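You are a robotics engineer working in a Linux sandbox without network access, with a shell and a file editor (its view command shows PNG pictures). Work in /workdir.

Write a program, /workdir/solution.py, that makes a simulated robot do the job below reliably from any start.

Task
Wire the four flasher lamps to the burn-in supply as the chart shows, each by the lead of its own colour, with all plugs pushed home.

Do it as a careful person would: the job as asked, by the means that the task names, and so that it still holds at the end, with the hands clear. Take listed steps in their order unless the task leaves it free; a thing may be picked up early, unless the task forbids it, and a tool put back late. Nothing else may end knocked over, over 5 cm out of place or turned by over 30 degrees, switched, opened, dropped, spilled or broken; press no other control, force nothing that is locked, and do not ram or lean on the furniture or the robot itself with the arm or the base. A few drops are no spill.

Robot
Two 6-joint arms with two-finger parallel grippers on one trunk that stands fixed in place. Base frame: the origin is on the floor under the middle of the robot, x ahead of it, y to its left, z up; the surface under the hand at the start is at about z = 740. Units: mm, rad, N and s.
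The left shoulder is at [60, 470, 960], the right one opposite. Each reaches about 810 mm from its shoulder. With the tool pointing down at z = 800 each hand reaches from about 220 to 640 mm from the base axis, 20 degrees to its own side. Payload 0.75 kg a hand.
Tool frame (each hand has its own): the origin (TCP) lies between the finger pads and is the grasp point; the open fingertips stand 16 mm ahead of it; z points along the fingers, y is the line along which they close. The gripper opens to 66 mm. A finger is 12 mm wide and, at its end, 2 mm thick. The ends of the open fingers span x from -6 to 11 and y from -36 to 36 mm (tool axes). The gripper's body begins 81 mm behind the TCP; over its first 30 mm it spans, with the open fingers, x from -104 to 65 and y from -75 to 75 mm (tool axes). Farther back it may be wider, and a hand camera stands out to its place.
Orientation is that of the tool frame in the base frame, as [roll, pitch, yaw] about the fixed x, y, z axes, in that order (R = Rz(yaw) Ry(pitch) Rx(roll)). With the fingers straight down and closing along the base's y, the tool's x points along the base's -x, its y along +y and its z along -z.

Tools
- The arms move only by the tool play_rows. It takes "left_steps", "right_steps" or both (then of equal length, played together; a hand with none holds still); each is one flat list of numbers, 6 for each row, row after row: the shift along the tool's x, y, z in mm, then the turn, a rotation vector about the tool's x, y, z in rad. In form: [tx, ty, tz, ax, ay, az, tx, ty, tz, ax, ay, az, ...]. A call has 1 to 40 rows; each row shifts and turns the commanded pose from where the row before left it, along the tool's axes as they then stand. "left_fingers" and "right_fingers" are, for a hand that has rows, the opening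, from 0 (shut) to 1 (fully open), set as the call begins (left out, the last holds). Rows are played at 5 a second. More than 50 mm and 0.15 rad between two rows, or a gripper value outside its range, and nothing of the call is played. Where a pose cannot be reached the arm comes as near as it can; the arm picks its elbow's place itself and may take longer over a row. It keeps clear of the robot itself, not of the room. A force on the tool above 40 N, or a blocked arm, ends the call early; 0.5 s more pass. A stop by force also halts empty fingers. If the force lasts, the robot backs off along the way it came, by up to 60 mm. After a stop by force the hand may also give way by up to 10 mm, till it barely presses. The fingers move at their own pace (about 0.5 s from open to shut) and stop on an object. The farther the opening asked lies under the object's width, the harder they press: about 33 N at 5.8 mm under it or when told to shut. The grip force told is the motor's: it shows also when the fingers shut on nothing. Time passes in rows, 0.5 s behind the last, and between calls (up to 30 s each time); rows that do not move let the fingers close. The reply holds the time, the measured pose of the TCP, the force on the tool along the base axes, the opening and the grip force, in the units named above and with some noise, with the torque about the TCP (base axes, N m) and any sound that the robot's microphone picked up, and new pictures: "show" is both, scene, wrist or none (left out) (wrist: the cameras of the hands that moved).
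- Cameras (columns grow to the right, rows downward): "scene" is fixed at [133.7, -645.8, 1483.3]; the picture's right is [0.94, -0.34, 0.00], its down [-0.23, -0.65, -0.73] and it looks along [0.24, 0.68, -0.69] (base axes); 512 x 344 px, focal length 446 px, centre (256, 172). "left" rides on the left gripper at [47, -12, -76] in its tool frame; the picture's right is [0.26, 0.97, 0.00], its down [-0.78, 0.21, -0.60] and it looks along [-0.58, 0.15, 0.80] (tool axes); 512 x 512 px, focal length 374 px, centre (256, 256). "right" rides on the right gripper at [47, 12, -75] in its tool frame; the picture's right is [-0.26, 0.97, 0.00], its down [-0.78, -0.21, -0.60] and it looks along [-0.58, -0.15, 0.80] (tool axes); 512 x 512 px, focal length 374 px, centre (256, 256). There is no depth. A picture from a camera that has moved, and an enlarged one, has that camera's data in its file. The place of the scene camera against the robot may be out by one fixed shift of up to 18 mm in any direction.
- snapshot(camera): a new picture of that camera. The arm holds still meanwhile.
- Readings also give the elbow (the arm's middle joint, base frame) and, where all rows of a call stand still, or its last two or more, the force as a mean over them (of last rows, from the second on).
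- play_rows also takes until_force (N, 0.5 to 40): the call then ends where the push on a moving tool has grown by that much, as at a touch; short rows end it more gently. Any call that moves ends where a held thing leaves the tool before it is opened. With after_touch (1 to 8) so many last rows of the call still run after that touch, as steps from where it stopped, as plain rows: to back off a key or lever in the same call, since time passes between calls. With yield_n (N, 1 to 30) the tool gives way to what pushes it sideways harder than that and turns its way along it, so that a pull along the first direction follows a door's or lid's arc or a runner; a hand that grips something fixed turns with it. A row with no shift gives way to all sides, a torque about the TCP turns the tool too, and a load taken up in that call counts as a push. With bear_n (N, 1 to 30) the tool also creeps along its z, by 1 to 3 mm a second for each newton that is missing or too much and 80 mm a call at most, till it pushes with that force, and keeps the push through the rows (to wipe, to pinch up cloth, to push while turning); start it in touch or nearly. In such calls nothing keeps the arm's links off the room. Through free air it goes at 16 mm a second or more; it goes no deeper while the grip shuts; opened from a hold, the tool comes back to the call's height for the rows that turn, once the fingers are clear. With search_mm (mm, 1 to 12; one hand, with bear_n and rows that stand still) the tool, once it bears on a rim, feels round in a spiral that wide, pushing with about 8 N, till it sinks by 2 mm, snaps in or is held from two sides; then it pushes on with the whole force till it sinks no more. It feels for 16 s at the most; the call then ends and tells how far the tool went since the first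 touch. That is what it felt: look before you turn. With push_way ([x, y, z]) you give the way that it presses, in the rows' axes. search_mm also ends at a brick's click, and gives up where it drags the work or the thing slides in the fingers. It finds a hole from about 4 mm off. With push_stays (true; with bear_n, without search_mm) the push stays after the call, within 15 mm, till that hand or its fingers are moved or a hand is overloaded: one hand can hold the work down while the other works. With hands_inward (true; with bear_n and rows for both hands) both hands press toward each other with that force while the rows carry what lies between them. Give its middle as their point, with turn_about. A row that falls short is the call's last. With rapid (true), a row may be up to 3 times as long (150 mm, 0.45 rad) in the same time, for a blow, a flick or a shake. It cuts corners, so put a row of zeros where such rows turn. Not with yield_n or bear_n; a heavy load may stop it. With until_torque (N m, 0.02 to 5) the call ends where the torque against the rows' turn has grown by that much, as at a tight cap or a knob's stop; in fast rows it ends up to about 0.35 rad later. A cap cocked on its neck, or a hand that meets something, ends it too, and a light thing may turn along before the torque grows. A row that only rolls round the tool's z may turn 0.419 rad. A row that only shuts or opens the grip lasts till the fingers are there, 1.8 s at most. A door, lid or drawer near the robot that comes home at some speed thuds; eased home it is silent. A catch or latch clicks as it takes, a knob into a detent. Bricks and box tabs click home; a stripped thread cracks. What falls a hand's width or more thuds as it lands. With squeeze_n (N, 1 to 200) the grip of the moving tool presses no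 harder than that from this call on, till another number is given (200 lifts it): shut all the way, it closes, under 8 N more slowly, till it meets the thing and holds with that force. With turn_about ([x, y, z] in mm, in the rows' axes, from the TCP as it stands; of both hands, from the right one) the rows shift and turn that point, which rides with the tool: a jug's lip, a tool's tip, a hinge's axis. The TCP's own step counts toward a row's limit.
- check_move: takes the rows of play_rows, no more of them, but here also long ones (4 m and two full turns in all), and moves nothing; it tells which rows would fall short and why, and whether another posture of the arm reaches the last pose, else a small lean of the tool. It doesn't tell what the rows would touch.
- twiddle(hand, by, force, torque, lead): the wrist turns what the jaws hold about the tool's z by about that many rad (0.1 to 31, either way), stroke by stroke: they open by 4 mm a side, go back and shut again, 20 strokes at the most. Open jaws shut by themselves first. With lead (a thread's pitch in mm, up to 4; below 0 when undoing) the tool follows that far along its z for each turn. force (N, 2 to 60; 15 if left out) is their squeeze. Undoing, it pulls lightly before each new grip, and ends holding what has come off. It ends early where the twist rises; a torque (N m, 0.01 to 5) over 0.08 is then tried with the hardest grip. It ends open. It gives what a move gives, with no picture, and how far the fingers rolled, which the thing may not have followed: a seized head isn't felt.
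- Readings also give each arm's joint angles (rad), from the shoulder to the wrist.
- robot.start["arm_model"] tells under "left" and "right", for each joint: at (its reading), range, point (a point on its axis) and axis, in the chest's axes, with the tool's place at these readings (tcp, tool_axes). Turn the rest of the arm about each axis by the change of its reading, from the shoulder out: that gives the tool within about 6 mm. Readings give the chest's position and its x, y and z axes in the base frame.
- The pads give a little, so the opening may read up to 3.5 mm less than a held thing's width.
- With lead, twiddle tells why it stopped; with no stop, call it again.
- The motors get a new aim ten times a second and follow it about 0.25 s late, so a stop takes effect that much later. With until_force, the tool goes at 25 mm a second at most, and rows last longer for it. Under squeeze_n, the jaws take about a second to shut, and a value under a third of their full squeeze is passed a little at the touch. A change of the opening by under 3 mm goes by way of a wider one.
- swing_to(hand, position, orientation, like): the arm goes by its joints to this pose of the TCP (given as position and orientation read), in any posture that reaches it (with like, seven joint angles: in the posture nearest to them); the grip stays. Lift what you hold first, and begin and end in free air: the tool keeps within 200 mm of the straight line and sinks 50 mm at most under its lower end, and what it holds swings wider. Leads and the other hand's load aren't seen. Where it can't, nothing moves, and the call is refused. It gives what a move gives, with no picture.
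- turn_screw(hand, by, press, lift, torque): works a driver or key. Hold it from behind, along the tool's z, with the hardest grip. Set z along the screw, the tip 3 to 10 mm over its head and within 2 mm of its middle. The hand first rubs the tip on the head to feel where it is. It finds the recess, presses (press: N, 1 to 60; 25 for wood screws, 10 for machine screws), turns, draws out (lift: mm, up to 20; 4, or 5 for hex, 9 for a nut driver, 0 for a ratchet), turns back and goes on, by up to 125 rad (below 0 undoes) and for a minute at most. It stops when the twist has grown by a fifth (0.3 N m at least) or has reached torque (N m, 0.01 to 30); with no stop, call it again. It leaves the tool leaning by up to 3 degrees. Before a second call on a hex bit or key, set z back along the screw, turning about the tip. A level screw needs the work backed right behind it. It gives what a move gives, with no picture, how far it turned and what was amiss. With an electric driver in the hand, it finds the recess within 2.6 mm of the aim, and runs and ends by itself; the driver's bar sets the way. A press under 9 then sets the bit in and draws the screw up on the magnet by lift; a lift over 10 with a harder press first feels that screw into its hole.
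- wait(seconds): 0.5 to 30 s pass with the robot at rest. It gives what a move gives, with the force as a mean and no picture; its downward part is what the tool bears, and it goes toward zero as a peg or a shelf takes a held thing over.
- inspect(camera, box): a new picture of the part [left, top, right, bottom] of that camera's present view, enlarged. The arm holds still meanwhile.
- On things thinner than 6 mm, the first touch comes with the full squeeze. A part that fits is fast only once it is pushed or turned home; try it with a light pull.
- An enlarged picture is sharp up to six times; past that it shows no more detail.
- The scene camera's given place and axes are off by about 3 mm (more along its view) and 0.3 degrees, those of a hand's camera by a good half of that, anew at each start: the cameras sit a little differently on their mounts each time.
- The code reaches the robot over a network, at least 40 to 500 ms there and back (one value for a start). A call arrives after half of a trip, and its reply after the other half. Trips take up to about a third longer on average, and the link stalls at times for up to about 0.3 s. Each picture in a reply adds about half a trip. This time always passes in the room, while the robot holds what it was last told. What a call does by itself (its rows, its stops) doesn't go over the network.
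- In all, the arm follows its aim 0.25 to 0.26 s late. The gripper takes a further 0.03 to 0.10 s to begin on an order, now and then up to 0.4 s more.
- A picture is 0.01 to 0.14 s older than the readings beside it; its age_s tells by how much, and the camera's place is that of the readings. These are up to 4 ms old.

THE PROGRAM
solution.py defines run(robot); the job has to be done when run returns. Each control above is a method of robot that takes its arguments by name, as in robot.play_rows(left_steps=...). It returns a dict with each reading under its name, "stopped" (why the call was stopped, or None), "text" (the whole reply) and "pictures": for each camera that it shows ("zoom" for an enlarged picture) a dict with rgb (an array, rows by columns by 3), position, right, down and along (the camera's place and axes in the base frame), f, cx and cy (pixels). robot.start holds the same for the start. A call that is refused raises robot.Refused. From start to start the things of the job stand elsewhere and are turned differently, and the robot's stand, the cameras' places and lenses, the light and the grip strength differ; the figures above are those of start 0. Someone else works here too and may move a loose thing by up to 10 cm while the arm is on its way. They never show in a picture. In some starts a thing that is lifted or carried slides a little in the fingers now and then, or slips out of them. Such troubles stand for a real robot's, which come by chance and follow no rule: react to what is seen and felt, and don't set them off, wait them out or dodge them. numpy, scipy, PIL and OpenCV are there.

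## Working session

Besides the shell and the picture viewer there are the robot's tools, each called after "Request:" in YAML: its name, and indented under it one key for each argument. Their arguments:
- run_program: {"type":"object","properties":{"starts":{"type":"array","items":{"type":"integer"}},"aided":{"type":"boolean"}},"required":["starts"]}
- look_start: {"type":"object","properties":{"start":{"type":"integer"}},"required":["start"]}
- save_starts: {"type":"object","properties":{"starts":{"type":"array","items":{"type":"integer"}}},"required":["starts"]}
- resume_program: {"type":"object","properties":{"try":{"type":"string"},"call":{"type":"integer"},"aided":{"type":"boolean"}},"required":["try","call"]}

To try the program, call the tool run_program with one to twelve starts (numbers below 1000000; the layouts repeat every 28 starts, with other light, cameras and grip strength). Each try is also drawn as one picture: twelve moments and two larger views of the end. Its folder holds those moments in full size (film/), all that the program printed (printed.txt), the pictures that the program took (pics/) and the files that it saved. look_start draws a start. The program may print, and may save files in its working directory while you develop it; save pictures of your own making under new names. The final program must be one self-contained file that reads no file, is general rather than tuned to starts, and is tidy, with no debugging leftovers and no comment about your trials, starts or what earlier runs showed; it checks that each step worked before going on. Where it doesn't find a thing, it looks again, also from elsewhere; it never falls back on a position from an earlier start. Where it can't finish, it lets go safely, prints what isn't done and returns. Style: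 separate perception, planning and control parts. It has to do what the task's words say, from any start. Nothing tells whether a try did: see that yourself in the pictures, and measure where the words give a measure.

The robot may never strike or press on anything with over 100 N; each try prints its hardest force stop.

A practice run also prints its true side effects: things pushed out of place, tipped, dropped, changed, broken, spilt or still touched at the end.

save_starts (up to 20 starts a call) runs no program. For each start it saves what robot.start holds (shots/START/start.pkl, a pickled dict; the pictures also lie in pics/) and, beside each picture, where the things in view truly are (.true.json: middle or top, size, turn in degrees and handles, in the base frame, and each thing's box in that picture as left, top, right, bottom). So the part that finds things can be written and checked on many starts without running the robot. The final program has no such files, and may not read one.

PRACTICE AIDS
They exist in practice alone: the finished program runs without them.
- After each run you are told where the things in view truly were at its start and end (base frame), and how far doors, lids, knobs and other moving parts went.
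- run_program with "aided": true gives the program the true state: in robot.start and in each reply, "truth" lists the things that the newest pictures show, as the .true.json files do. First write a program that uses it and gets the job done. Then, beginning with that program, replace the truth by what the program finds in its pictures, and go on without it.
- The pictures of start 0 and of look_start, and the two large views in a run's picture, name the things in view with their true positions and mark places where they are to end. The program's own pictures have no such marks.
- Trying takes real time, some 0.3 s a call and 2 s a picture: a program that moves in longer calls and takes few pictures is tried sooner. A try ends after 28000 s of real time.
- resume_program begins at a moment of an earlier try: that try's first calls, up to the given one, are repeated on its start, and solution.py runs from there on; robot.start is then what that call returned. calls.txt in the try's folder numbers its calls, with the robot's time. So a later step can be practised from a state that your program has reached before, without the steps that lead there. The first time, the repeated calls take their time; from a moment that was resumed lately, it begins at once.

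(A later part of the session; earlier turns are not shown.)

View /workdir/tmp/s1.png

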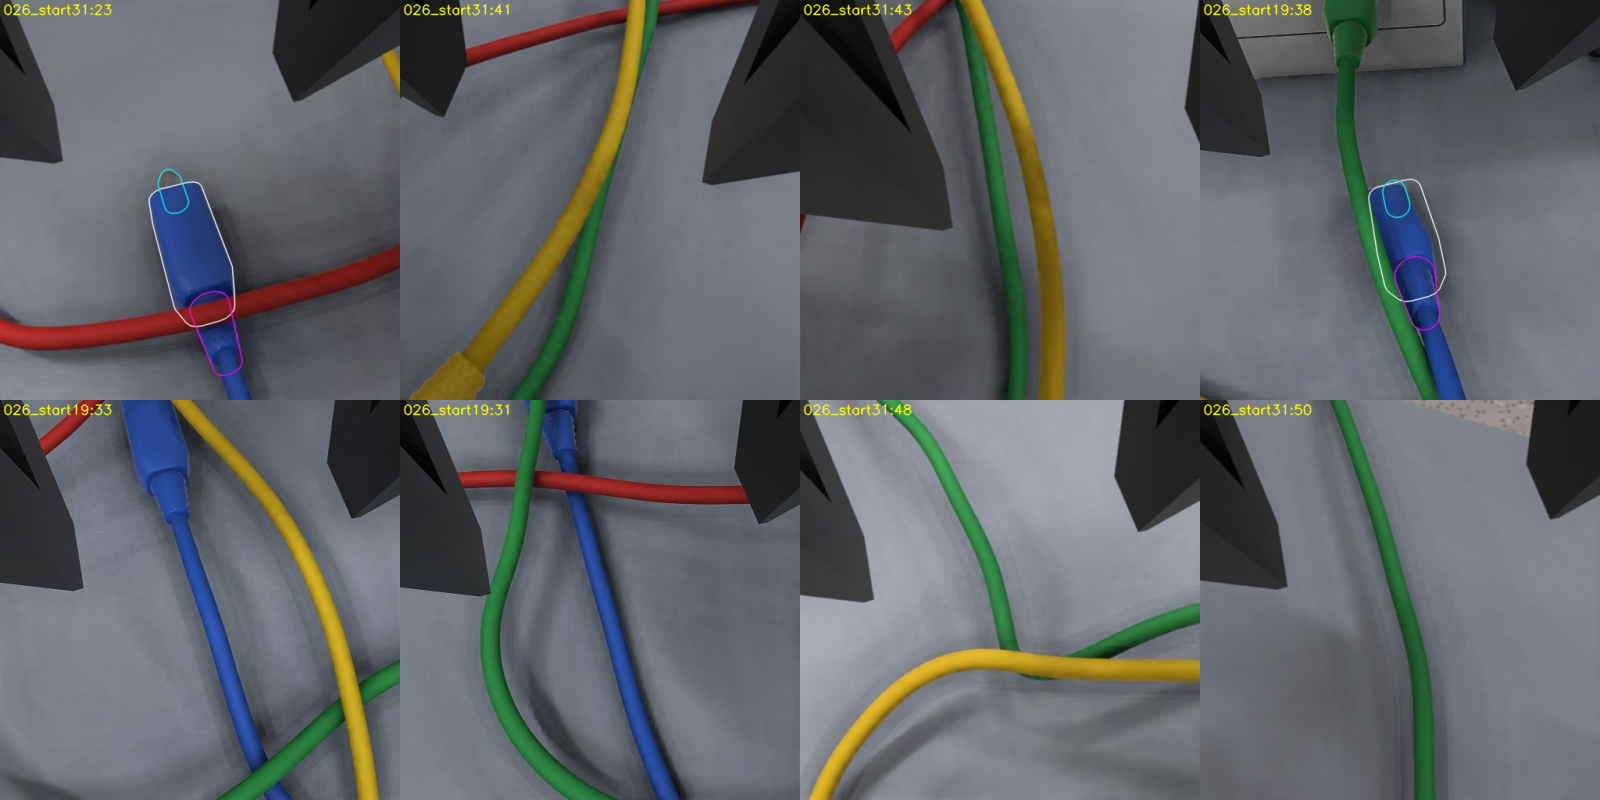

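```bash
cd /workdir && ls && wc -l src/*.py && cat build.sh && cat stub.py && cat make_solution.py
```

```text
__pycache__
build.sh
core.py
dev.py
devlib.py
ed.py
final.py
fitkin.py
fitkin2.py
hooks.py
kin.py
make_solution.py
pics
runs
sfm.py
sh.py
sheet.py
shots
solution.py
src
start0
stub.py
t_body.py
t_body2.py
t_body3.py
t_body4.py
t_body5.py
t_cal2.py
t_calib.py
t_cons.py
t_cons2.py
t_dbg.py
t_f.py
t_g.py
t_h.py
t_hang.py
t_hull.py
t_k.py
t_lay.py
t_m.py
t_mount.py
t_o.py
t_o2.py
t_p.py
t_plan.py
t_q.py
t_rect.py
t_room.py
t_s.py
t_seat.py
t_shape.py
t_shape2.py
t_shift.py
t_t.py
t_tab.py
t_view.py
tmp
tools_sheet.py
tools_truth.py
vw.py
  192 src/a_base.py
  223 src/b_calib.py
   19 src/c_colour.py
  151 src/d_plug.py
  141 src/e_fixture.py
  240 src/f_table.py
  383 src/k_plan.py
  178 src/m_arm.py
  287 src/n_skills.py
  159 src/y_job.py
 1973 total
#!/bin/bash
cd /workdir; cat src/[a-y]_*.py > core.py
import sys; sys.path.insert(0,'/workdir')
import hooks, core
def run(robot):
    core.Job(hooks.Counting(robot)).run()
"""strip dev calls from src/*.py -> final.py"""
import glob,re,ast,sys
src=''.join(open(f).read() for f in sorted(glob.glob('src/[a-y]_*.py')))
lines=[l for l in src.split('\n') if not re.match(r'\s*(log|keep|checkpoint|note_table)\(',l)]
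out='\n'.join(lines).rstrip('\n')+'\n'
ast.parse(out)
open('final.py','w').write(out)
print(len(lines),'lines; longest',max(map(len,lines)))
tree=ast.parse(out)
names=[n.name for n in ast.walk(tree) if isinstance(n,(ast.FunctionDef,ast.ClassDef))]
names+=[t.id for n in ast.walk(tree) if isinstance(n,ast.Assign) for tt in n.targets for t in ast.walk(tt) if isinstance(t,ast.Name) and t.id.isupper()]
print('unused:',[n for n in set(names) if len(re.findall(r'\b'+n+r'\b',out))<2 and not n.startswith('__')])
for i,l in enumerate(out.split('\n'),1):
    if len(l)>120: print('long',i,len(l))
```

```bash
cd /workdir && cat src/n_skills.py
```

```text
# ======================================================================================
# Control: the steps of the job
# ======================================================================================

def survey(arms):
    """Calibrates both arms on pictures of the bench, finds the sockets and reads the chart.

    From then on the arms move in the bench frame. Returns the sockets.
    """
    models = {side: arm.model for side, arm in arms.items()}
    views, supply = [], []
    for arm in arms.values():
        retire(arm)
    for attempt in range(5):
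        for side, arm in arms.items():
            sign = 1 if side == "left" else -1
            if supply:
                sights = [(np.mean(supply, 0) + [10, sign * 200, 20], (200, 260, 320), 2),
                          (np.mean(supply, 0) + [20, 0, 30], (190, 250, 310), 3)]
            else:
                sights = [([580, sign * 60 * attempt, TABLE_GUESS + 70], (340, 400, 460), 5)]
            for target, distances, count in sights:
                taken = [arm.lookout] + [view.q for view in views if view.side == side]
                views += arm.tour(viewpoints(arm.model, side, target, distances, count, taken))
            retire(arm)
            arm.gains[:] = white_gains([view.rgb for view in views if view.side == side])
        for view in views:
            view.layers.clear()
        points, fits = calibrate(models, views, feature_tracks(views))
        views_used = [view for view, count in zip(views, fits) if count >= 20]
        supply, lamps = find_front(views_used, points)
        log('survey', len(points), fits.astype(int), len(supply), list(lamps))
        if len(lamps) == 4 and min(sum(view.side == side for view in views_used) for side in SIDES) >= 7:
            bench = bench_frame(supply, lamps)
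            order = read_chart(views_used, bench)
            if order:
                for model in models.values():
                    model.base = bench.inv()
                return [Socket(kind, colour, bench.to_local(point)) for colour, supply_point in zip(order, supply)
                        for kind, point in (("supply", supply_point), ("lamp", lamps[colour]))]
    raise Failed("the supply, the four lamps and the chart were not all found")


BODY_WIDTHS = (9.0, 14.2)    # what the opening reads on a plug
SQUARE_WIDTH = 11.85    # over this, the plug is askew, held by two of its edges, or it is not alone in the fingers
DOUBLE_WIDTHS = (4.6, 8.0)    # what the opening reads on two cables side by side
LEAST_WIDTH = 0.8    # under this, the fingers hold not even a cable


class NotThere(Failed):
    """A close look did not show what the look from afar had shown."""


def aim_closely(arm, plug, hold, opening, insist):
    """Looks from just above a hold. Returns the plug's pose, if held by its body, and the tool pose to take it.

    The open fingers step aside from a neighbour. Unless it insists, it leaves a lead that has another on top.
    """
    view = arm.zoom(hold.place.p, 80)
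    if hold.on_body:
        pose, share = fit_lying_plug([view], plug.colour, plug.pose.shifted(max(0, PLUG_HALF - plug.pose.p[2]) * UP))
        place = place_on(pose, GRIP_BACK) if share > 0.4 else None
        half = np.abs(BODY_POINTS @ pose.R.T @ heading(pose.yaw + np.pi / 2)).max()
        log('hover', share, plug.pose.to_local(pose.p), pose.p[2], log_rot(pose.R.T @ rot_z(pose.yaw)) * 57.3)
    else:
        pose, place, half = None, find_cable(view, plug.colour, hold.place), 4.0
        log('hover cable', place and hold.place.to_local(place.p))
    keep('hover', view, pose)
    if place is None:
        raise NotThere(f"the {plug.colour} lead is not where it was seen")
    room = np.array(elbow_room(view, plug.colour, place, pose))
    if room.min() < half / 2 and not insist:
        raise Failed(f"another lead lies on the {plug.colour} one")
    from_right, from_left = np.maximum(opening / 2 + 3.5 - room, 0)
    play = max(0.0, opening / 2 - half - 0.8)
    log('room', room, float(np.clip(from_right - from_left, -play, play)))
    return pose, place * Pose([0, np.clip(from_right - from_left, -play, play), 0]) * hold.place.inv() * hold.tool


def come_down(arm, tool, opening, to_table):
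    """Lowers the open hand to a pose. Fingers that lean and have to reach the table close in as they go."""
    dip = to_table * abs(tool.R[2, 1]) * opening / 2
    arm.move(tool.shifted(18 * UP), opening=opening, step=15.0)
    arm.move(tool.shifted((9 + dip) * UP))
    arm.move(tool.shifted(dip * UP), step=5.0, within=9.0)
    if dip > 1:
        arm.move(tool.shifted(dip / 2 * UP), opening=opening / 2, rest=2)
    if np.linalg.norm(arm.pose.p - tool.p - (1.2 + dip / 2) * to_table * UP) > 2:
        log('again', arm.pose.p - tool.p)
        arm.move(tool, within=6.5)
    log('miss', arm.pose.p - tool.p, round(dip, 1))


def pick_up(arm, plug, hold, planner):
    """Takes a lead by a hold and lifts it. Returns the plug's pose in the tool frame."""
    opening, insist = 24 if hold.on_body else 16, planner.failures[hold.name] >= 2
    roomy = min(planner.clearance(hold.tool.shifted(height * UP), 40) for height in (48, 70, 95)) > 3
    arm.move(hold.tool.shifted(HAND_LIFT * UP), hold.tool.shifted(48 * UP), opening=40 if roomy else opening, rest=2)
    pose, tool = aim_closely(arm, plug, hold, opening, insist)
    come_down(arm, tool, opening, not hold.on_body)
    width = arm.grip(0)
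    log('grip', width)
    if hold.on_body:
        square = np.abs(tool.R[:, 1] @ pose.R[:, 1:]).max() > np.cos(0.2)
        fits = BODY_WIDTHS[0] < width < (SQUARE_WIDTH if square and not insist else BODY_WIDTHS[1])
    else:
        doubled = hold.back > PLUG_BOOT and DOUBLE_WIDTHS[0] < width < DOUBLE_WIDTHS[1]
        fits = LEAST_WIDTH < width < BODY_WIDTHS[1] and not doubled
    if not fits:
        raise Failed(f"the fingers shut to {width:.1f} mm, which is not the {plug.colour} lead alone")
    held = held_by(arm.pose, pose) if hold.on_body else hold.held
    shift = planner.way_up(hold, arm.pose)
    arm.move(arm.pose.shifted(12 * UP), arm.pose.shifted(shift * [0.5, 0.5, 0.4]), arm.pose.shifted(shift), step=14.0)
    check_hold(arm, BODY_WIDTHS[0] if hold.on_body else LEAST_WIDTH)
    return held


def check_hold(arm, least):
    if arm.width < least:
        raise Failed(f"the lead slipped in the {arm.side} hand")


def lay_down(arm, spot, held):
    """Brings what the hand holds to a pose on the table, and lets go there.

    A plug that hangs by its cable is drawn backward on its way down, so that it lies stretched out.
    """
    tool = spot * held.inv()
    ahead = spot.R[:, 0] * (arm.width < BODY_WIDTHS[0]) * DRAW_BACK
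    arm.move(tool.shifted((CARRY_HEIGHT - PLUG_HALF) * UP + ahead), step=22.0)
    check_hold(arm, LEAST_WIDTH)
    arm.move(tool.shifted(14 * UP + ahead / 2), step=15.0)
    arm.move(tool.shifted(2 * UP), step=6.0)
    arm.grip(22)
    arm.move(tool.shifted(30 * UP), tool.shifted(HAND_LIFT * UP))


def let_go(arm):
    """Lays down what the hand still holds, away from the sockets, and raises the hand."""
    with suppress(Failed):
        if arm.pose.p[2] > 35 and LEAST_WIDTH < arm.width < BODY_WIDTHS[1]:
            arm.move(arm.pose.shifted([min(0, -AIRBORNE - 25 - arm.pose.p[0]), 0, 0]), step=12.0)
            arm.move(arm.pose.shifted(min(0, (28 if arm.width > BODY_WIDTHS[0] else 50) - arm.pose.p[2]) * UP), step=8.0)
    with suppress(Failed):
        arm.grip(max(arm.width, 20))
        arm.move(arm.pose.shifted(max(0, HAND_LIFT - arm.pose.p[2]) * UP), step=20.0)


def retire(arm):
    """Takes the hand to its lookout; if something stops it, it lets go, rises and tries again."""
    for _ in range(2):
        with suppress(Failed):
            return arm.withdraw()
        let_go(arm)
    arm.withdraw()


def shake_off(arm):
    """Lowers a hand that has a lead hanging on it close to the table, and works the lead loose there."""
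    low = mirrored(arm.side, -160, 170, 55, -0.6, 0.2)
    with suppress(Failed):
        arm.move(low.shifted(80 * UP), low)
        arm.grip(0)
        arm.grip(arm.FULL_OPENING)
        for shift in (20 * low.R[:, 1], 20 * UP):
            arm.move(*[low.shifted(2 * shift), low] * 5, step=45.0)
        arm.move(low.shifted(80 * UP))
    retire(arm)


class Insertion:
    """Guides a plug in the hand into its socket, by the hand's camera and then by feel."""

    VIEW_GAP = 15.0    # from this far before the socket, its rim shows beyond the plug

    def __init__(self, arm, socket, held, planner):
        self.arm, self.socket, self.held, self.planner = arm, socket, held, planner
        self.hole, self.roll = socket.point.copy(), 0.0

    @property
    def tip(self):
        """Where the pin's tip is, from the middle of the socket's mouth."""
        return (self.arm.pose * self.held).to_world(PIN_TIP) - self.hole

    def tool_at(self, depth, y=0.0, z=0.0):
        return Pose(self.hole + [depth - PIN, y, z], rot_x(self.roll)) * self.held.inv()

    def choose_roll(self):
        self.roll, cost = self.planner.way_in(self.arm.side, self.held, self.socket)
        if cost == np.inf:
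            raise Failed(f"the plug lies so in the hand that it can't go into {self.socket}")

    def sight(self):
        """Comes up to the socket and measures both it and the plug in one picture. False if they need a new look."""
        arm = self.arm
        _, y, z = rot_x(self.roll)[:, 1] * (-3 if arm.side == "left" else 3)
        arm.move(self.tool_at(-38, y, z + 5), step=15.0, within=12.0)
        arm.move(self.tool_at(-self.VIEW_GAP, y, z), step=8.0, within=9.0, rest=2)
        check_hold(arm, BODY_WIDTHS[0])
        view = arm.zoom((arm.pose * self.held).to_world([-3, 0, 0]), 62)
        pose, share = fit_held_plug(view, self.socket.colour, arm.pose * self.held, askew=arm.width > SQUARE_WIDTH)
        hole = find_socket(view, self.socket, self.hole)
        change = (arm.pose * self.held).inv() * pose
        log('sight', round(share, 2), change.p, log_rot(change.R) * 57.3, 'hole', None if hole is None else hole - self.socket.point, 'roll', round(self.roll, 2))
        keep('sight', view, pose, hole)
        if share < 0.4:
            raise Failed(f"the {self.socket.colour} plug does not show between the fingers")
        self.held = arm.pose.inv() * pose
        if np.linalg.norm(change.to_world(PIN_TIP) - PIN_TIP) > 5.5:
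            self.choose_roll()
            return False
        if hole is not None:
            self.hole = hole
        return True

    def push(self, force, depth, aside):
        """Aims the pin's tip at a depth and pushes with a force. True if the plug snaps home."""
        tool = self.tool_at(depth, *aside)
        self.arm.press(tool, (tool * self.held).to_world(PIN_TIP), [force, 0, 0])
        log('   push', force, self.tip, round(self.arm.force[0]), self.arm.heard)
        return "snap" in self.arm.heard

    def drive(self, aside):
        """Pushes harder step by step, for as long as the pin is on its way in. True once it has snapped home."""
        for force, least in ((6, -np.inf), (10, 0.3), (13, 0.8), (17, 2.5), (21, 2.5)):
            depth, *here = self.tip
            if not least < depth < PIN + 4:
                break
            if self.push(force, depth + 1.5, here if depth > 2.5 else aside):
                return True
        return False

    def enter(self, aside):
        for depth in (-9, -5, -2):
            self.arm.move(self.tool_at(depth, *aside), within=6.0)
        log('   before', self.tip)
        return self.push(2, 2.5, aside) or self.drive(aside)

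    def holds(self):
        """Pushes a last time, and tries the plug with a light pull."""
        latched, (depth, *here) = self.arm.latched, self.tip
        self.push(12, depth, here)
        depth, *here = self.tip
        self.push(-4, depth - 0.5, here)
        held = self.tip[0] > depth - 4 and self.arm.latched >= latched
        self.push(0, self.tip[0], here)
        return held

    def back_out(self):
        for _ in range(6):
            depth, *here = self.tip
            if depth > -2:
                self.push(-5, depth - 3, here)

    def release(self):
        self.socket.filled, self.socket.roll = True, self.roll
        self.arm.grip(19)
        self.arm.move(self.arm.pose.nudged([0, 0, -22, 0, 0, 0]), step=8.0)
        self.arm.move(self.arm.pose.shifted([-30, 0, 70]))

    def run(self):
        self.choose_roll()
        self.arm.move(self.tool_at(-70, 0, CARRY_HEIGHT - SOCKET_HEIGHT), step=22.0)
        for aside in ((0, 0), (0, 0), (0, 0), (0, 1.3), (0, -1.3), (1.3, 0), (-1.3, 0)):
            if not self.sight():
                continue
            if self.enter(aside) and self.holds():
                return self.release()
            if self.tip[0] < 2.5:
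                self.hole[0] += np.clip(self.tip[0], -2, 2)
            self.back_out()
        raise Failed(f"the plug would not go into {self.socket}")

    def repeat(self):
        """Takes the plug again where it stands in the socket, and pushes it home."""
        arm = self.arm
        self.choose_roll()
        tool = self.tool_at(PIN - 3)
        arm.move(tool.nudged([0, 0, -22, 0, 0, 0]).shifted([-30, 0, 70]), opening=21)
        arm.move(tool.nudged([0, 0, -22, 0, 0, 0]), tool.nudged([0, 0, -6, 0, 0, 0]), step=10.0)
        arm.move(tool)
        arm.grip(0)
        check_hold(arm, BODY_WIDTHS[0])
        self.drive((0, 0))
        if not self.holds():
            raise Failed(f"the plug does not hold in {self.socket}")
        self.release()
```

```bash
cd /workdir && cat src/y_job.py
```

```text
# ======================================================================================
# Control: the job
# ======================================================================================

class Job:
    """Looks at the table, makes the next move, and looks again, until all plugs are home."""

    MOST_MOVES, MOST_SHAKES = 70, 20

    def __init__(self, robot):
        self.arms = {side: Arm(robot, side) for side in SIDES}
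        self.sockets, self.planner, self.overviews = [], None, {}
        self.insertions = {}    # the last one for each socket
        self.doubted = []    # sockets with a plug that may not be home
        self.written_off = 0    # by how much the count of plugs heard to latch is known to be too high
        self.phantoms = []    # plugs that were not there at a close look
        self.shakes = 0

    @property
    def open_sockets(self):
        return [socket for socket in self.sockets if not socket.filled]

    @property
    def unlatched(self):
        """How many of the plugs that are in have not latched, by the sounds."""
        return (sum(socket.filled for socket in self.sockets) + self.written_off
                - sum(arm.latched for arm in self.arms.values()))

    def prepare(self):
        self.sockets = survey(self.arms)
        models = {side: arm.model for side, arm in self.arms.items()}
        self.planner = Planner(models, self.sockets)
        self.overviews = overviews(models, [arm.look() for arm in self.arms.values()])

    def pictures(self, closely):
        """The bay from the lookouts and the overviews, or else from nearer and from other sides."""
        views = []
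        for side, arm in self.arms.items():
            if closely:
                target = np.array([-120, 90 if side == "left" else -90, 0])
                views += arm.tour(viewpoints(arm.model, side, target, (230, 280), 2, [arm.lookout]))
            else:
                views += [arm.look(), *arm.tour(self.overviews[side])]
            retire(arm)
        return views

    def check_sockets(self, views):
        """Notes plugs that have come out of their sockets, and those that stand in them without being fast."""
        for socket in self.insertions:
            share = shows_plug(views, socket)
            log('socket', socket.colour, socket.kind, share) if socket.filled != (share > 0.5) or 0.2 < share < 0.9 else 0
            if socket.filled and share < 0.3:
                print(f"The plug has come out of {socket}.")
                socket.filled = False
            elif not socket.filled and share > 0.85:
                socket.filled = True
                self.doubted.append(socket)
        self.doubted = [socket for socket in self.doubted if socket.filled]
        if self.unlatched > 0 and not self.doubted:
            self.doubted = sorted((socket for socket in self.sockets if socket.filled),
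                                  key=lambda socket: seated_plug(views, socket)[0].p[0] - socket.point[0])
        self.written_off -= min(0, self.unlatched)

    def find_plugs(self, table):
        return [plug for colour in dict.fromkeys(socket.colour for socket in self.open_sockets) for plug in table.plugs(
            colour, [socket for socket in self.sockets if socket.colour == colour and socket.filled], self.phantoms)]

    def look(self, closely):
        """The table and the loose plugs on it. If one doesn't show, it looks again from nearer."""
        views = self.pictures(False)
        for side, arm in self.arms.items():
            while self.shakes < self.MOST_SHAKES and hangs_on_hand([v for v in views if v.side == side], self.sockets):
                print(f"A lead hangs on the {side} hand.")
                self.shakes += 1
                shake_off(arm)
                views = self.pictures(False)
        self.check_sockets(views)
        table = Table(views, self.sockets)
        plugs = self.find_plugs(table)
        if closely or sum(plug.share > 0 for plug in plugs) < len(self.open_sockets):
            table = Table(views + self.pictures(True), self.sockets)
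            plugs = self.find_plugs(table)
        return table, plugs

    def make(self, move):
        arm, colour = self.arms[move.hold.side], move.plug.colour
        try:
            held = pick_up(arm, move.plug, move.hold, self.planner)
            if move.socket:
                self.insertions[move.socket] = Insertion(arm, move.socket, held, self.planner)
                self.insertions[move.socket].run()
            else:
                lay_down(arm, move.goal, held)
            self.planner.forget_failures(colour)
            self.phantoms = [plug for plug in self.phantoms if plug.colour != colour]
        except Failed as trouble:
            print(f"Trying again, as {trouble}.")
            self.planner.failures[move.hold.name] += 1
            if isinstance(trouble, NotThere) and move.hold.on_body:
                self.phantoms.append(move.plug)
            let_go(arm)
        retire(arm)

    def secure(self):
        """Pushes the first doubted plug home. The doubt ends when all have been heard to latch, or been pushed."""
        insertion = self.insertions[self.doubted[0]]
        try:
            insertion.repeat()
            self.doubted = self.doubted[1:] if self.unlatched > 0 else []
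            self.written_off -= 0 if self.doubted else self.unlatched
        except Failed as trouble:
            print(f"Trying again, as {trouble}.")
            self.doubted = self.doubted[1:] + self.doubted[:1]
            let_go(insertion.arm)
        retire(insertion.arm)

    def wire(self):
        stuck = 0
        for _ in range(self.MOST_MOVES):
            table, plugs = self.look(closely=stuck > 0)
            move = None if self.doubted else self.planner.next_move(plugs, table)
            note_table(self, table, plugs, move)
            if self.doubted:
                self.secure()
            elif move:
                stuck = 0
                self.make(move)
            elif self.open_sockets and stuck < 3:
                stuck, self.phantoms = stuck + 1, []
            else:
                return
        self.check_sockets(self.pictures(False))

    def run(self):
        try:
            self.prepare()
            checkpoint(self)
            self.wire()
        except Failed as trouble:
            print(f"Giving up, as {trouble}.")
            for arm in self.arms.values():
                let_go(arm)
                with suppress(Failed):
                    arm.withdraw()
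        self.report()

    def report(self):
        for socket in self.open_sockets:
            print(f"Not done: there is no plug in {socket}.")
        for socket in self.doubted:
            print(f"Not done: the plug in {socket} may not be home.")
        if not self.sockets:
            print("Not done: no lamp is wired.")
        elif not self.open_sockets and not self.doubted:
            print("All four lamps are wired, and all eight plugs are home.")


def run(robot):
    Job(robot).run()
```

```bash
cd /workdir && cat src/a_base.py src/m_arm.py
```

```text
"""Wire four flasher lamps to the burn-in supply as the chart shows.

Perception  calibrates both arms from their hand cameras, reads the chart, and finds sockets and plugs.
Planning    picks the next plug, the hand and the way to hold it.
Control     moves the soft arms under feedback, grasps, plugs in and checks every step.

Units are mm, rad, N and s. The survey works in the robot's base frame. All later steps work in the bench frame,
which lies on the table under the middle of the supply's front, with x into the supply and z up.
"""
import copy
import itertools
from collections import Counter
from contextlib import suppress
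from dataclasses import dataclass

import cv2
import numpy as np
from scipy import ndimage, sparse
from scipy.spatial.transform import Rotation

SIDES = ("left", "right")
COLOURS = ("red", "yellow", "green", "blue")
UP = np.array([0.0, 0.0, 1.0])
TABLE_GUESS = 740.0    # the table's height in the base frame as the task gives it; the survey measures it


# ======================================================================================
# Geometry and kinematics
# ======================================================================================

def unit(v):
    v = np.asarray(v, float)
    return v / np.linalg.norm(v, axis=-1, keepdims=True)


def wrap(angle):
    return (angle + np.pi) % (2 * np.pi) - np.pi


def rot_x(a):
    c, s = np.cos(a), np.sin(a)
    return np.array([[1, 0, 0], [0, c, -s], [0, s, c]])


def rot_y(a):
    c, s = np.cos(a), np.sin(a)
    return np.array([[c, 0, s], [0, 1, 0], [-s, 0, c]])


def rot_z(a):
    c, s = np.cos(a), np.sin(a)
    return np.array([[c, -s, 0], [s, c, 0], [0, 0, 1]])


def exp_rot(v):
    return Rotation.from_rotvec(v).as_matrix()


def log_rot(m):
    return Rotation.from_matrix(m).as_rotvec()


def heading(yaw):
    return np.array([np.cos(yaw), np.sin(yaw), 0.0])


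class Pose:
    """A rigid frame: origin p and axes (the columns of R)."""

    def __init__(self, p=(0, 0, 0), R=None):
        self.p = np.array(p, float)
        self.R = np.eye(3) if R is None else np.array(R, float)

    def __mul__(self, other):
        return Pose(self.p + self.R @ other.p, self.R @ other.R)

    def inv(self):
        return Pose(-self.R.T @ self.p, self.R.T)

    def to_world(self, points):
        return np.asarray(points, float) @ self.R.T + self.p

    def to_local(self, points):
        return (np.asarray(points, float) - self.p) @ self.R

    def shifted(self, by):
        return Pose(self.p + by, self.R)

    def nudged(self, twist):
        """This frame shifted along and turned about its own axes."""
        return self * Pose(twist[:3], exp_rot(twist[3:6]))

    @property
    def yaw(self):
        return float(np.arctan2(self.R[1, 0], self.R[0, 0]))


def tool_axes(yaw, tilt, roll=0.0):
    """Fingers down and tilted forward toward the heading yaw, then rolled about that heading."""
    return rot_z(yaw) @ rot_x(roll) @ rot_y(-tilt) @ np.diag([-1.0, 1.0, -1.0])


class Kinematics:
    """One arm: base turn, shoulder, elbow and a spherical wrist, sized from the robot's own arm model."""

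    JOINTS = [0, 1, 3, 4, 5, 6]
    FRAME_EDGE = (171.0, 819.0)    # the robot's frame fills the room behind this x and under this z

    def __init__(self, model, chest):
        points, axes = np.array(model["point"])[self.JOINTS], np.array(model["axis"])[self.JOINTS]
        self.limits = np.array(model["range"])[self.JOINTS]
        self.sense = np.sign(axes[0, 2])
        self.shoulder = points[1] + np.round(chest)
        forearm = points[4] - points[2]
        self.upper = np.linalg.norm(points[2] - points[1])
        self.fore = np.linalg.norm(forearm)
        self.hand = np.linalg.norm(np.array(model["tcp"]) - points[4])
        self.crank = model["at"][3] - np.arccos(unit(points[2] - points[1]) @ unit(forearm))

    def chain(self, q):
        """The tool pose, with a point on each joint's axis and that axis."""
        s = self.sense
        turn = rot_z(s * q[0])
        fore = turn @ rot_y(q[1] + q[2])
        bend = fore @ rot_z(s * q[3]) @ rot_y(q[4])
        elbow = self.shoulder + self.upper * (turn @ rot_y(q[1] + self.crank))[:, 2]
        wrist = elbow + self.fore * fore[:, 2]
        points = np.array([self.shoulder, self.shoulder, elbow, wrist, wrist, wrist])
        axes = np.array([s * UP, turn[:, 1], turn[:, 1], s * fore[:, 2], bend[:, 1], s * bend[:, 2]])
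        return Pose(wrist + self.hand * bend[:, 2], bend @ rot_z(s * q[5])), points, axes

    def forward(self, q):
        return self.chain(q)[0]

    def jacobian(self, q, point=None):
        tool, points, axes = self.chain(q)
        return np.vstack([np.cross(axes, (tool.p if point is None else point) - points).T, axes.T])

    def inverse(self, pose):
        """Joint angles with the elbow up and the wrist bent forward; None if the pose is too far."""
        w = pose.p - self.hand * pose.R[:, 2] - self.shoulder
        cosine = (w @ w - self.upper ** 2 - self.fore ** 2) / (2 * self.upper * self.fore)
        if abs(cosine) >= 1:
            return None
        bend, azimuth = np.arccos(cosine), np.arctan2(w[1], w[0])
        lean = np.arctan2(np.hypot(w[0], w[1]), w[2]) - np.arctan2(
            self.fore * np.sin(bend), self.upper + self.fore * cosine)
        m = (rot_z(azimuth) @ rot_y(lean + bend)).T @ pose.R
        s = self.sense
        return np.array([s * azimuth, lean - self.crank, bend + self.crank, s * np.arctan2(m[1, 2], m[0, 2]),
                         np.arccos(np.clip(m[2, 2], -1, 1)), s * np.arctan2(m[2, 1], -m[2, 0])])

    def margin(self, q):
        """How far a posture stays from joint ends, a stretched elbow and a straight wrist; below 0 is unfit."""
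        if q is None:
            return -1.0
        low = np.maximum(self.limits[:, 0] + 0.08, [-np.inf, -0.9, self.crank + 0.4, -1.5, 0.3, -np.inf])
        high = np.minimum(self.limits[:, 1] - 0.08, [np.inf, np.inf, 2.65, 1.5, 2.0, np.inf])
        return float(min((q - low).min(), (high - q).min()))

    def frame_gap(self, q):
        """How far the hand stays from the robot's own frame."""
        beyond = self.forward(q).to_world(OPEN_HAND)[:, ::2] - self.FRAME_EDGE
        return float(np.linalg.norm(np.maximum(beyond, 0), axis=1).min())


def box_points(xs, ys, zs, pitch=14.0):
    """A lattice that fills a box, given by the ends of its sides."""
    lines = [np.linspace(low, high, int((high - low) / pitch) + 2) for low, high in (xs, ys, zs)]
    return np.array(list(itertools.product(*lines)))


FINGER_OUTLINE = np.array([    # z in the tool frame; the finger's back and front there; its inner and outer side
    [16, 9, -6, 0, 2], [8, 10, -9, 0, 6], [0, 11, -12, 0, 9], [-12, 13, -17, 1, 15], [-25, 16, -22, 2, 22],
    [-38, 21, -27, 3, 26], [-50, 24, -31, 3, 28], [-72, 16, -26, 4, 28]])
PALM_POINTS = np.vstack([box_points((-28, 16), (-75, 75), (-98, -74)), box_points((-108, -30), (-28, 28), (-135, -97)),
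                         box_points((30, 64), (-24, 24), (-92, -70))])


def finger_points(opening, sign):
    """Points along the edges of one finger, in the tool frame."""
    return np.array([(x, sign * (opening / 2 + y), z) for z, back, front, inner, outer in FINGER_OUTLINE
                     for x in (back, (back + front) / 2, front) for y in (inner, outer)])


def hand_points(opening):
    return np.vstack([finger_points(opening, 1), finger_points(opening, -1), PALM_POINTS])


OPEN_HAND = hand_points(66)


# ======================================================================================
# Control: one arm
# ======================================================================================

class Failed(Exception):
    """A step did not work; the message says which."""


class Arm:
    """Moves one soft arm through true poses, and keeps track of the aim that its rows add to."""

    FULL_OPENING = 66.0
    FRICTION = np.array([0.004, 0.013, 0.006, 0.002, 0.002, 0.003])
    RESOLUTION = np.array([0.0008, 0.0012, 0.0015, 0.003, 0.002, 0.004])    # the least turn worth asking for
    LEARNING = np.array([0.9, 1.0, 0.9, 0.7, 0.7, 0.7])
    STIFFNESS = np.array([90.0, 265.0, 227.0, 40.0, 60.0, 10.0])    # N m per rad

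    def __init__(self, robot, side):
        self.robot, self.side = robot, side
        start = robot.start
        self.kin = Kinematics(start["arm_model"][side], start["chest position"])
        self.latched = 0    # plugs heard to snap in during this arm's calls, less those heard to pop out
        self.read(start)
        self.aim = self.q.copy()
        self.bias = np.zeros(6)
        self.gains = np.ones(3)
        self.model = ArmModel(self.kin, self.kin.forward(self.q).inv() * pose_of(start["pictures"][side]))
        self.lookout = self.kin.inverse(mirrored(side, 325, 290, 1065, -1.68, -0.3))

    def read(self, reply):
        side = self.side
        self.reply, self.heard = reply, str(reply.get("heard"))
        self.latched += self.heard.count("snap") - self.heard.count("pop")
        self.reading = Pose(reply[side + "_position"],
                            Rotation.from_euler("xyz", reply[side + "_orientation"]).as_matrix())
        q = self.kin.inverse(self.reading)
        self.q = np.array(reply[side + "_joint angles"])[Kinematics.JOINTS] if q is None else q
        self.width = reply[side + "_gripper_width"]
        self.force = np.array(reply.get(side + "_mean force", reply[side + "_force"]), float)

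    @property
    def pose(self):
        return self.model.tool(self.q)

    def view_of(self, reply, name):
        """A reply's picture at its true pose. The picture's own axes give the newest angles of the wrist."""
        if reply is not self.reply and self.side + "_position" in reply:
            self.read(reply)
        view = View(reply["pictures"][name], self.side, self.q, self.gains)
        axes = view.pose.R @ self.model.mount.R.T
        q = self.kin.inverse(Pose(self.reading.p + self.kin.hand * (axes - self.reading.R)[:, 2], axes))
        if q is not None:
            view.q = self.q = q
        view.pose = self.model.camera(view.q)
        for sign, shift in itertools.product((1, -1), ((2, 0, 2), (-2, -2, 2))):
            view.hide(self.pose.to_world(finger_points(self.width, sign) + np.multiply(shift, [1, sign, 1])))
        return view

    def look(self):
        return self.view_of(self.robot.snapshot(camera=self.side), self.side)

    def tour(self, poses):
        """Pictures from these poses, as far as it gets to them."""
        views = []
        for pose in poses:
            with suppress(Failed):
                self.move(pose, step=42.0, rest=2, show="wrist")
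                views.append(self.view_of(self.reply, self.side))
        return views

    def zoom(self, point, span):
        """An enlarged picture that covers span mm around a point."""
        lens = self.robot.start["pictures"][self.side]
        size = lens["rgb"].shape[0]
        x, y, z = self.model.camera(self.q).to_local(point)
        half = int(np.clip(lens["f"] * span / max(z, 30) / 2, size / 12, size / 2))
        u, v = np.clip(np.array([lens["cx"], lens["cy"]]) + lens["f"] * np.array([x, y]) / max(z, 30), half, size - half)
        box = [int(u) - half, int(v) - half, int(u) + half, int(v) + half]
        return self.view_of(self.robot.inspect(camera=self.side, box=box), "zoom")

    def send(self, rows, opening=None, **options):
        options[self.side + "_steps"] = [float(x) for row in rows for x in row]
        if opening is not None:
            options[self.side + "_fingers"] = float(np.clip(opening / self.FULL_OPENING, 0, 1))
        try:
            self.read(self.robot.play_rows(**options))
        except self.robot.Refused as refusal:
            self.aim = self.q.copy()
            raise Failed(f"a move of the {self.side} arm was refused: {refusal}") from None
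        if self.reply["stopped"] or any("out of reach" in key for key in self.reply):
            self.aim = self.q.copy()
            log('STOP', self.pose.p, self.force, self.width)
            raise Failed(f"the {self.side} arm was stopped: {self.reply['stopped'] or 'out of reach'}")

    def play(self, aims, rest=1, **options):
        """Leads the aim through these postures, in rows as long as they may be."""
        path = [self.aim]
        for aim in aims:
            path += self.joint_path(path[-1], aim, 48.0, 0.145)
        poses = [self.kin.forward(aim) for aim in path]
        steps = [before.inv() * after for before, after in zip(poses, poses[1:])]
        rows = [np.r_[step.p, log_rot(step.R)] for step in steps] + [np.zeros(6)] * rest
        self.aim = path[-1]
        for first in range(0, len(rows), 40):
            self.send(rows[first:first + 40], **options)

    def joint_path(self, start, goal, shift, turn):
        """Even steps to the goal, each within this shift and turn of the tool."""
        count = 1
        while True:
            path = [start + (goal - start) * k / count for k in range(count + 1)]
            poses = [self.kin.forward(q) for q in path]
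            need = max(max(np.linalg.norm(b.p - a.p) / shift, np.linalg.norm(log_rot(a.R.T @ b.R)) / turn)
                       for a, b in zip(poses, poses[1:]))
            if need <= 1:
                return path[1:]
            count = max(count + 1, int(count * need))

    def posture(self, pose):
        q = self.model.joints_for(pose)
        if self.kin.margin(q) < -0.07:
            raise Failed(f"the {self.side} hand can't reach a pose on its way")
        return q

    def line(self, start, pose, step):
        """Postures that take the tool straight to a pose, turning it as the joints would on their own way there."""
        origin, postures = self.model.tool(start).p, self.joint_path(start, self.posture(pose), step, 0.11)
        for k, q in enumerate(postures, 1):
            straight = self.model.joints_for(Pose(origin + (pose.p - origin) * k / len(postures), self.model.tool(q).R))
            fit = self.kin.margin(straight) > min(0, self.kin.margin(q)) and np.abs(straight - q).max() < 0.6
            yield straight if fit else q

    def move(self, *poses, step=30.0, within=np.inf, **options):
        """Through true poses. Each joint is aimed ahead by its friction and by the sag it last showed.

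        It fails, and stops pressing, if the tool does not come to rest within so many mm of the last pose.
        """
        start, aims = self.q, []
        at, lag, way = self.q, self.aim - self.q, np.zeros(6)
        for pose in poses:
            for q in self.line(at, pose, step):
                turns = np.abs(q - at) > self.RESOLUTION
                way = np.where(turns, np.sign(q - at), way)
                lag = np.where(turns, self.bias + way * self.friction(q), lag)
                aims.append(q + lag)
                at = q
        self.play(aims, **options)
        if np.linalg.norm(self.pose.p - poses[-1].p) > within:
            log('BLOCKED', self.pose.p - poses[-1].p, self.force)
            self.play([self.q + self.bias])
            raise Failed(f"something is in the way of the {self.side} hand")
        gain = 1.0 if np.abs(at - start)[:3].max() > 0.1 else 0.6
        self.bias += gain * self.LEARNING * np.clip(at - self.q, -0.015, 0.015) * (way != 0)

    def press(self, pose, point, force):
        """Aims at a pose, and beyond it by what the soft joints need for that point to push with this force.

        The arm is several times stiffer along its reach than across it, so a plain shift would push askew.
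        """
        q = self.posture(pose)
        way = np.sign(self.posture(pose.shifted(np.asarray(force) / 20)) - q)
        aim = q + self.bias + way * self.friction(q) + self.model.torques(q, point, force) / self.STIFFNESS
        self.play(self.joint_path(self.aim, aim, 9.0, 0.11), rest=2)

    def friction(self, q):
        """By how much each turning joint trails its aim; the shoulder's share grows with the reach."""
        reach = np.hypot(*(self.kin.chain(q)[1][3] - self.kin.shoulder)[:2])
        return self.FRICTION * [1, reach / 500, 1, 1, 1, 1]

    def withdraw(self):
        """Opens the hand and takes it to its lookout, high over its own half of the table."""
        self.move(self.model.tool(self.lookout), step=42.0, opening=self.FULL_OPENING, rest=2)

    def grip(self, opening, rows=3, **options):
        self.send([np.zeros(6)] * rows, opening, **options)
        return self.width
```

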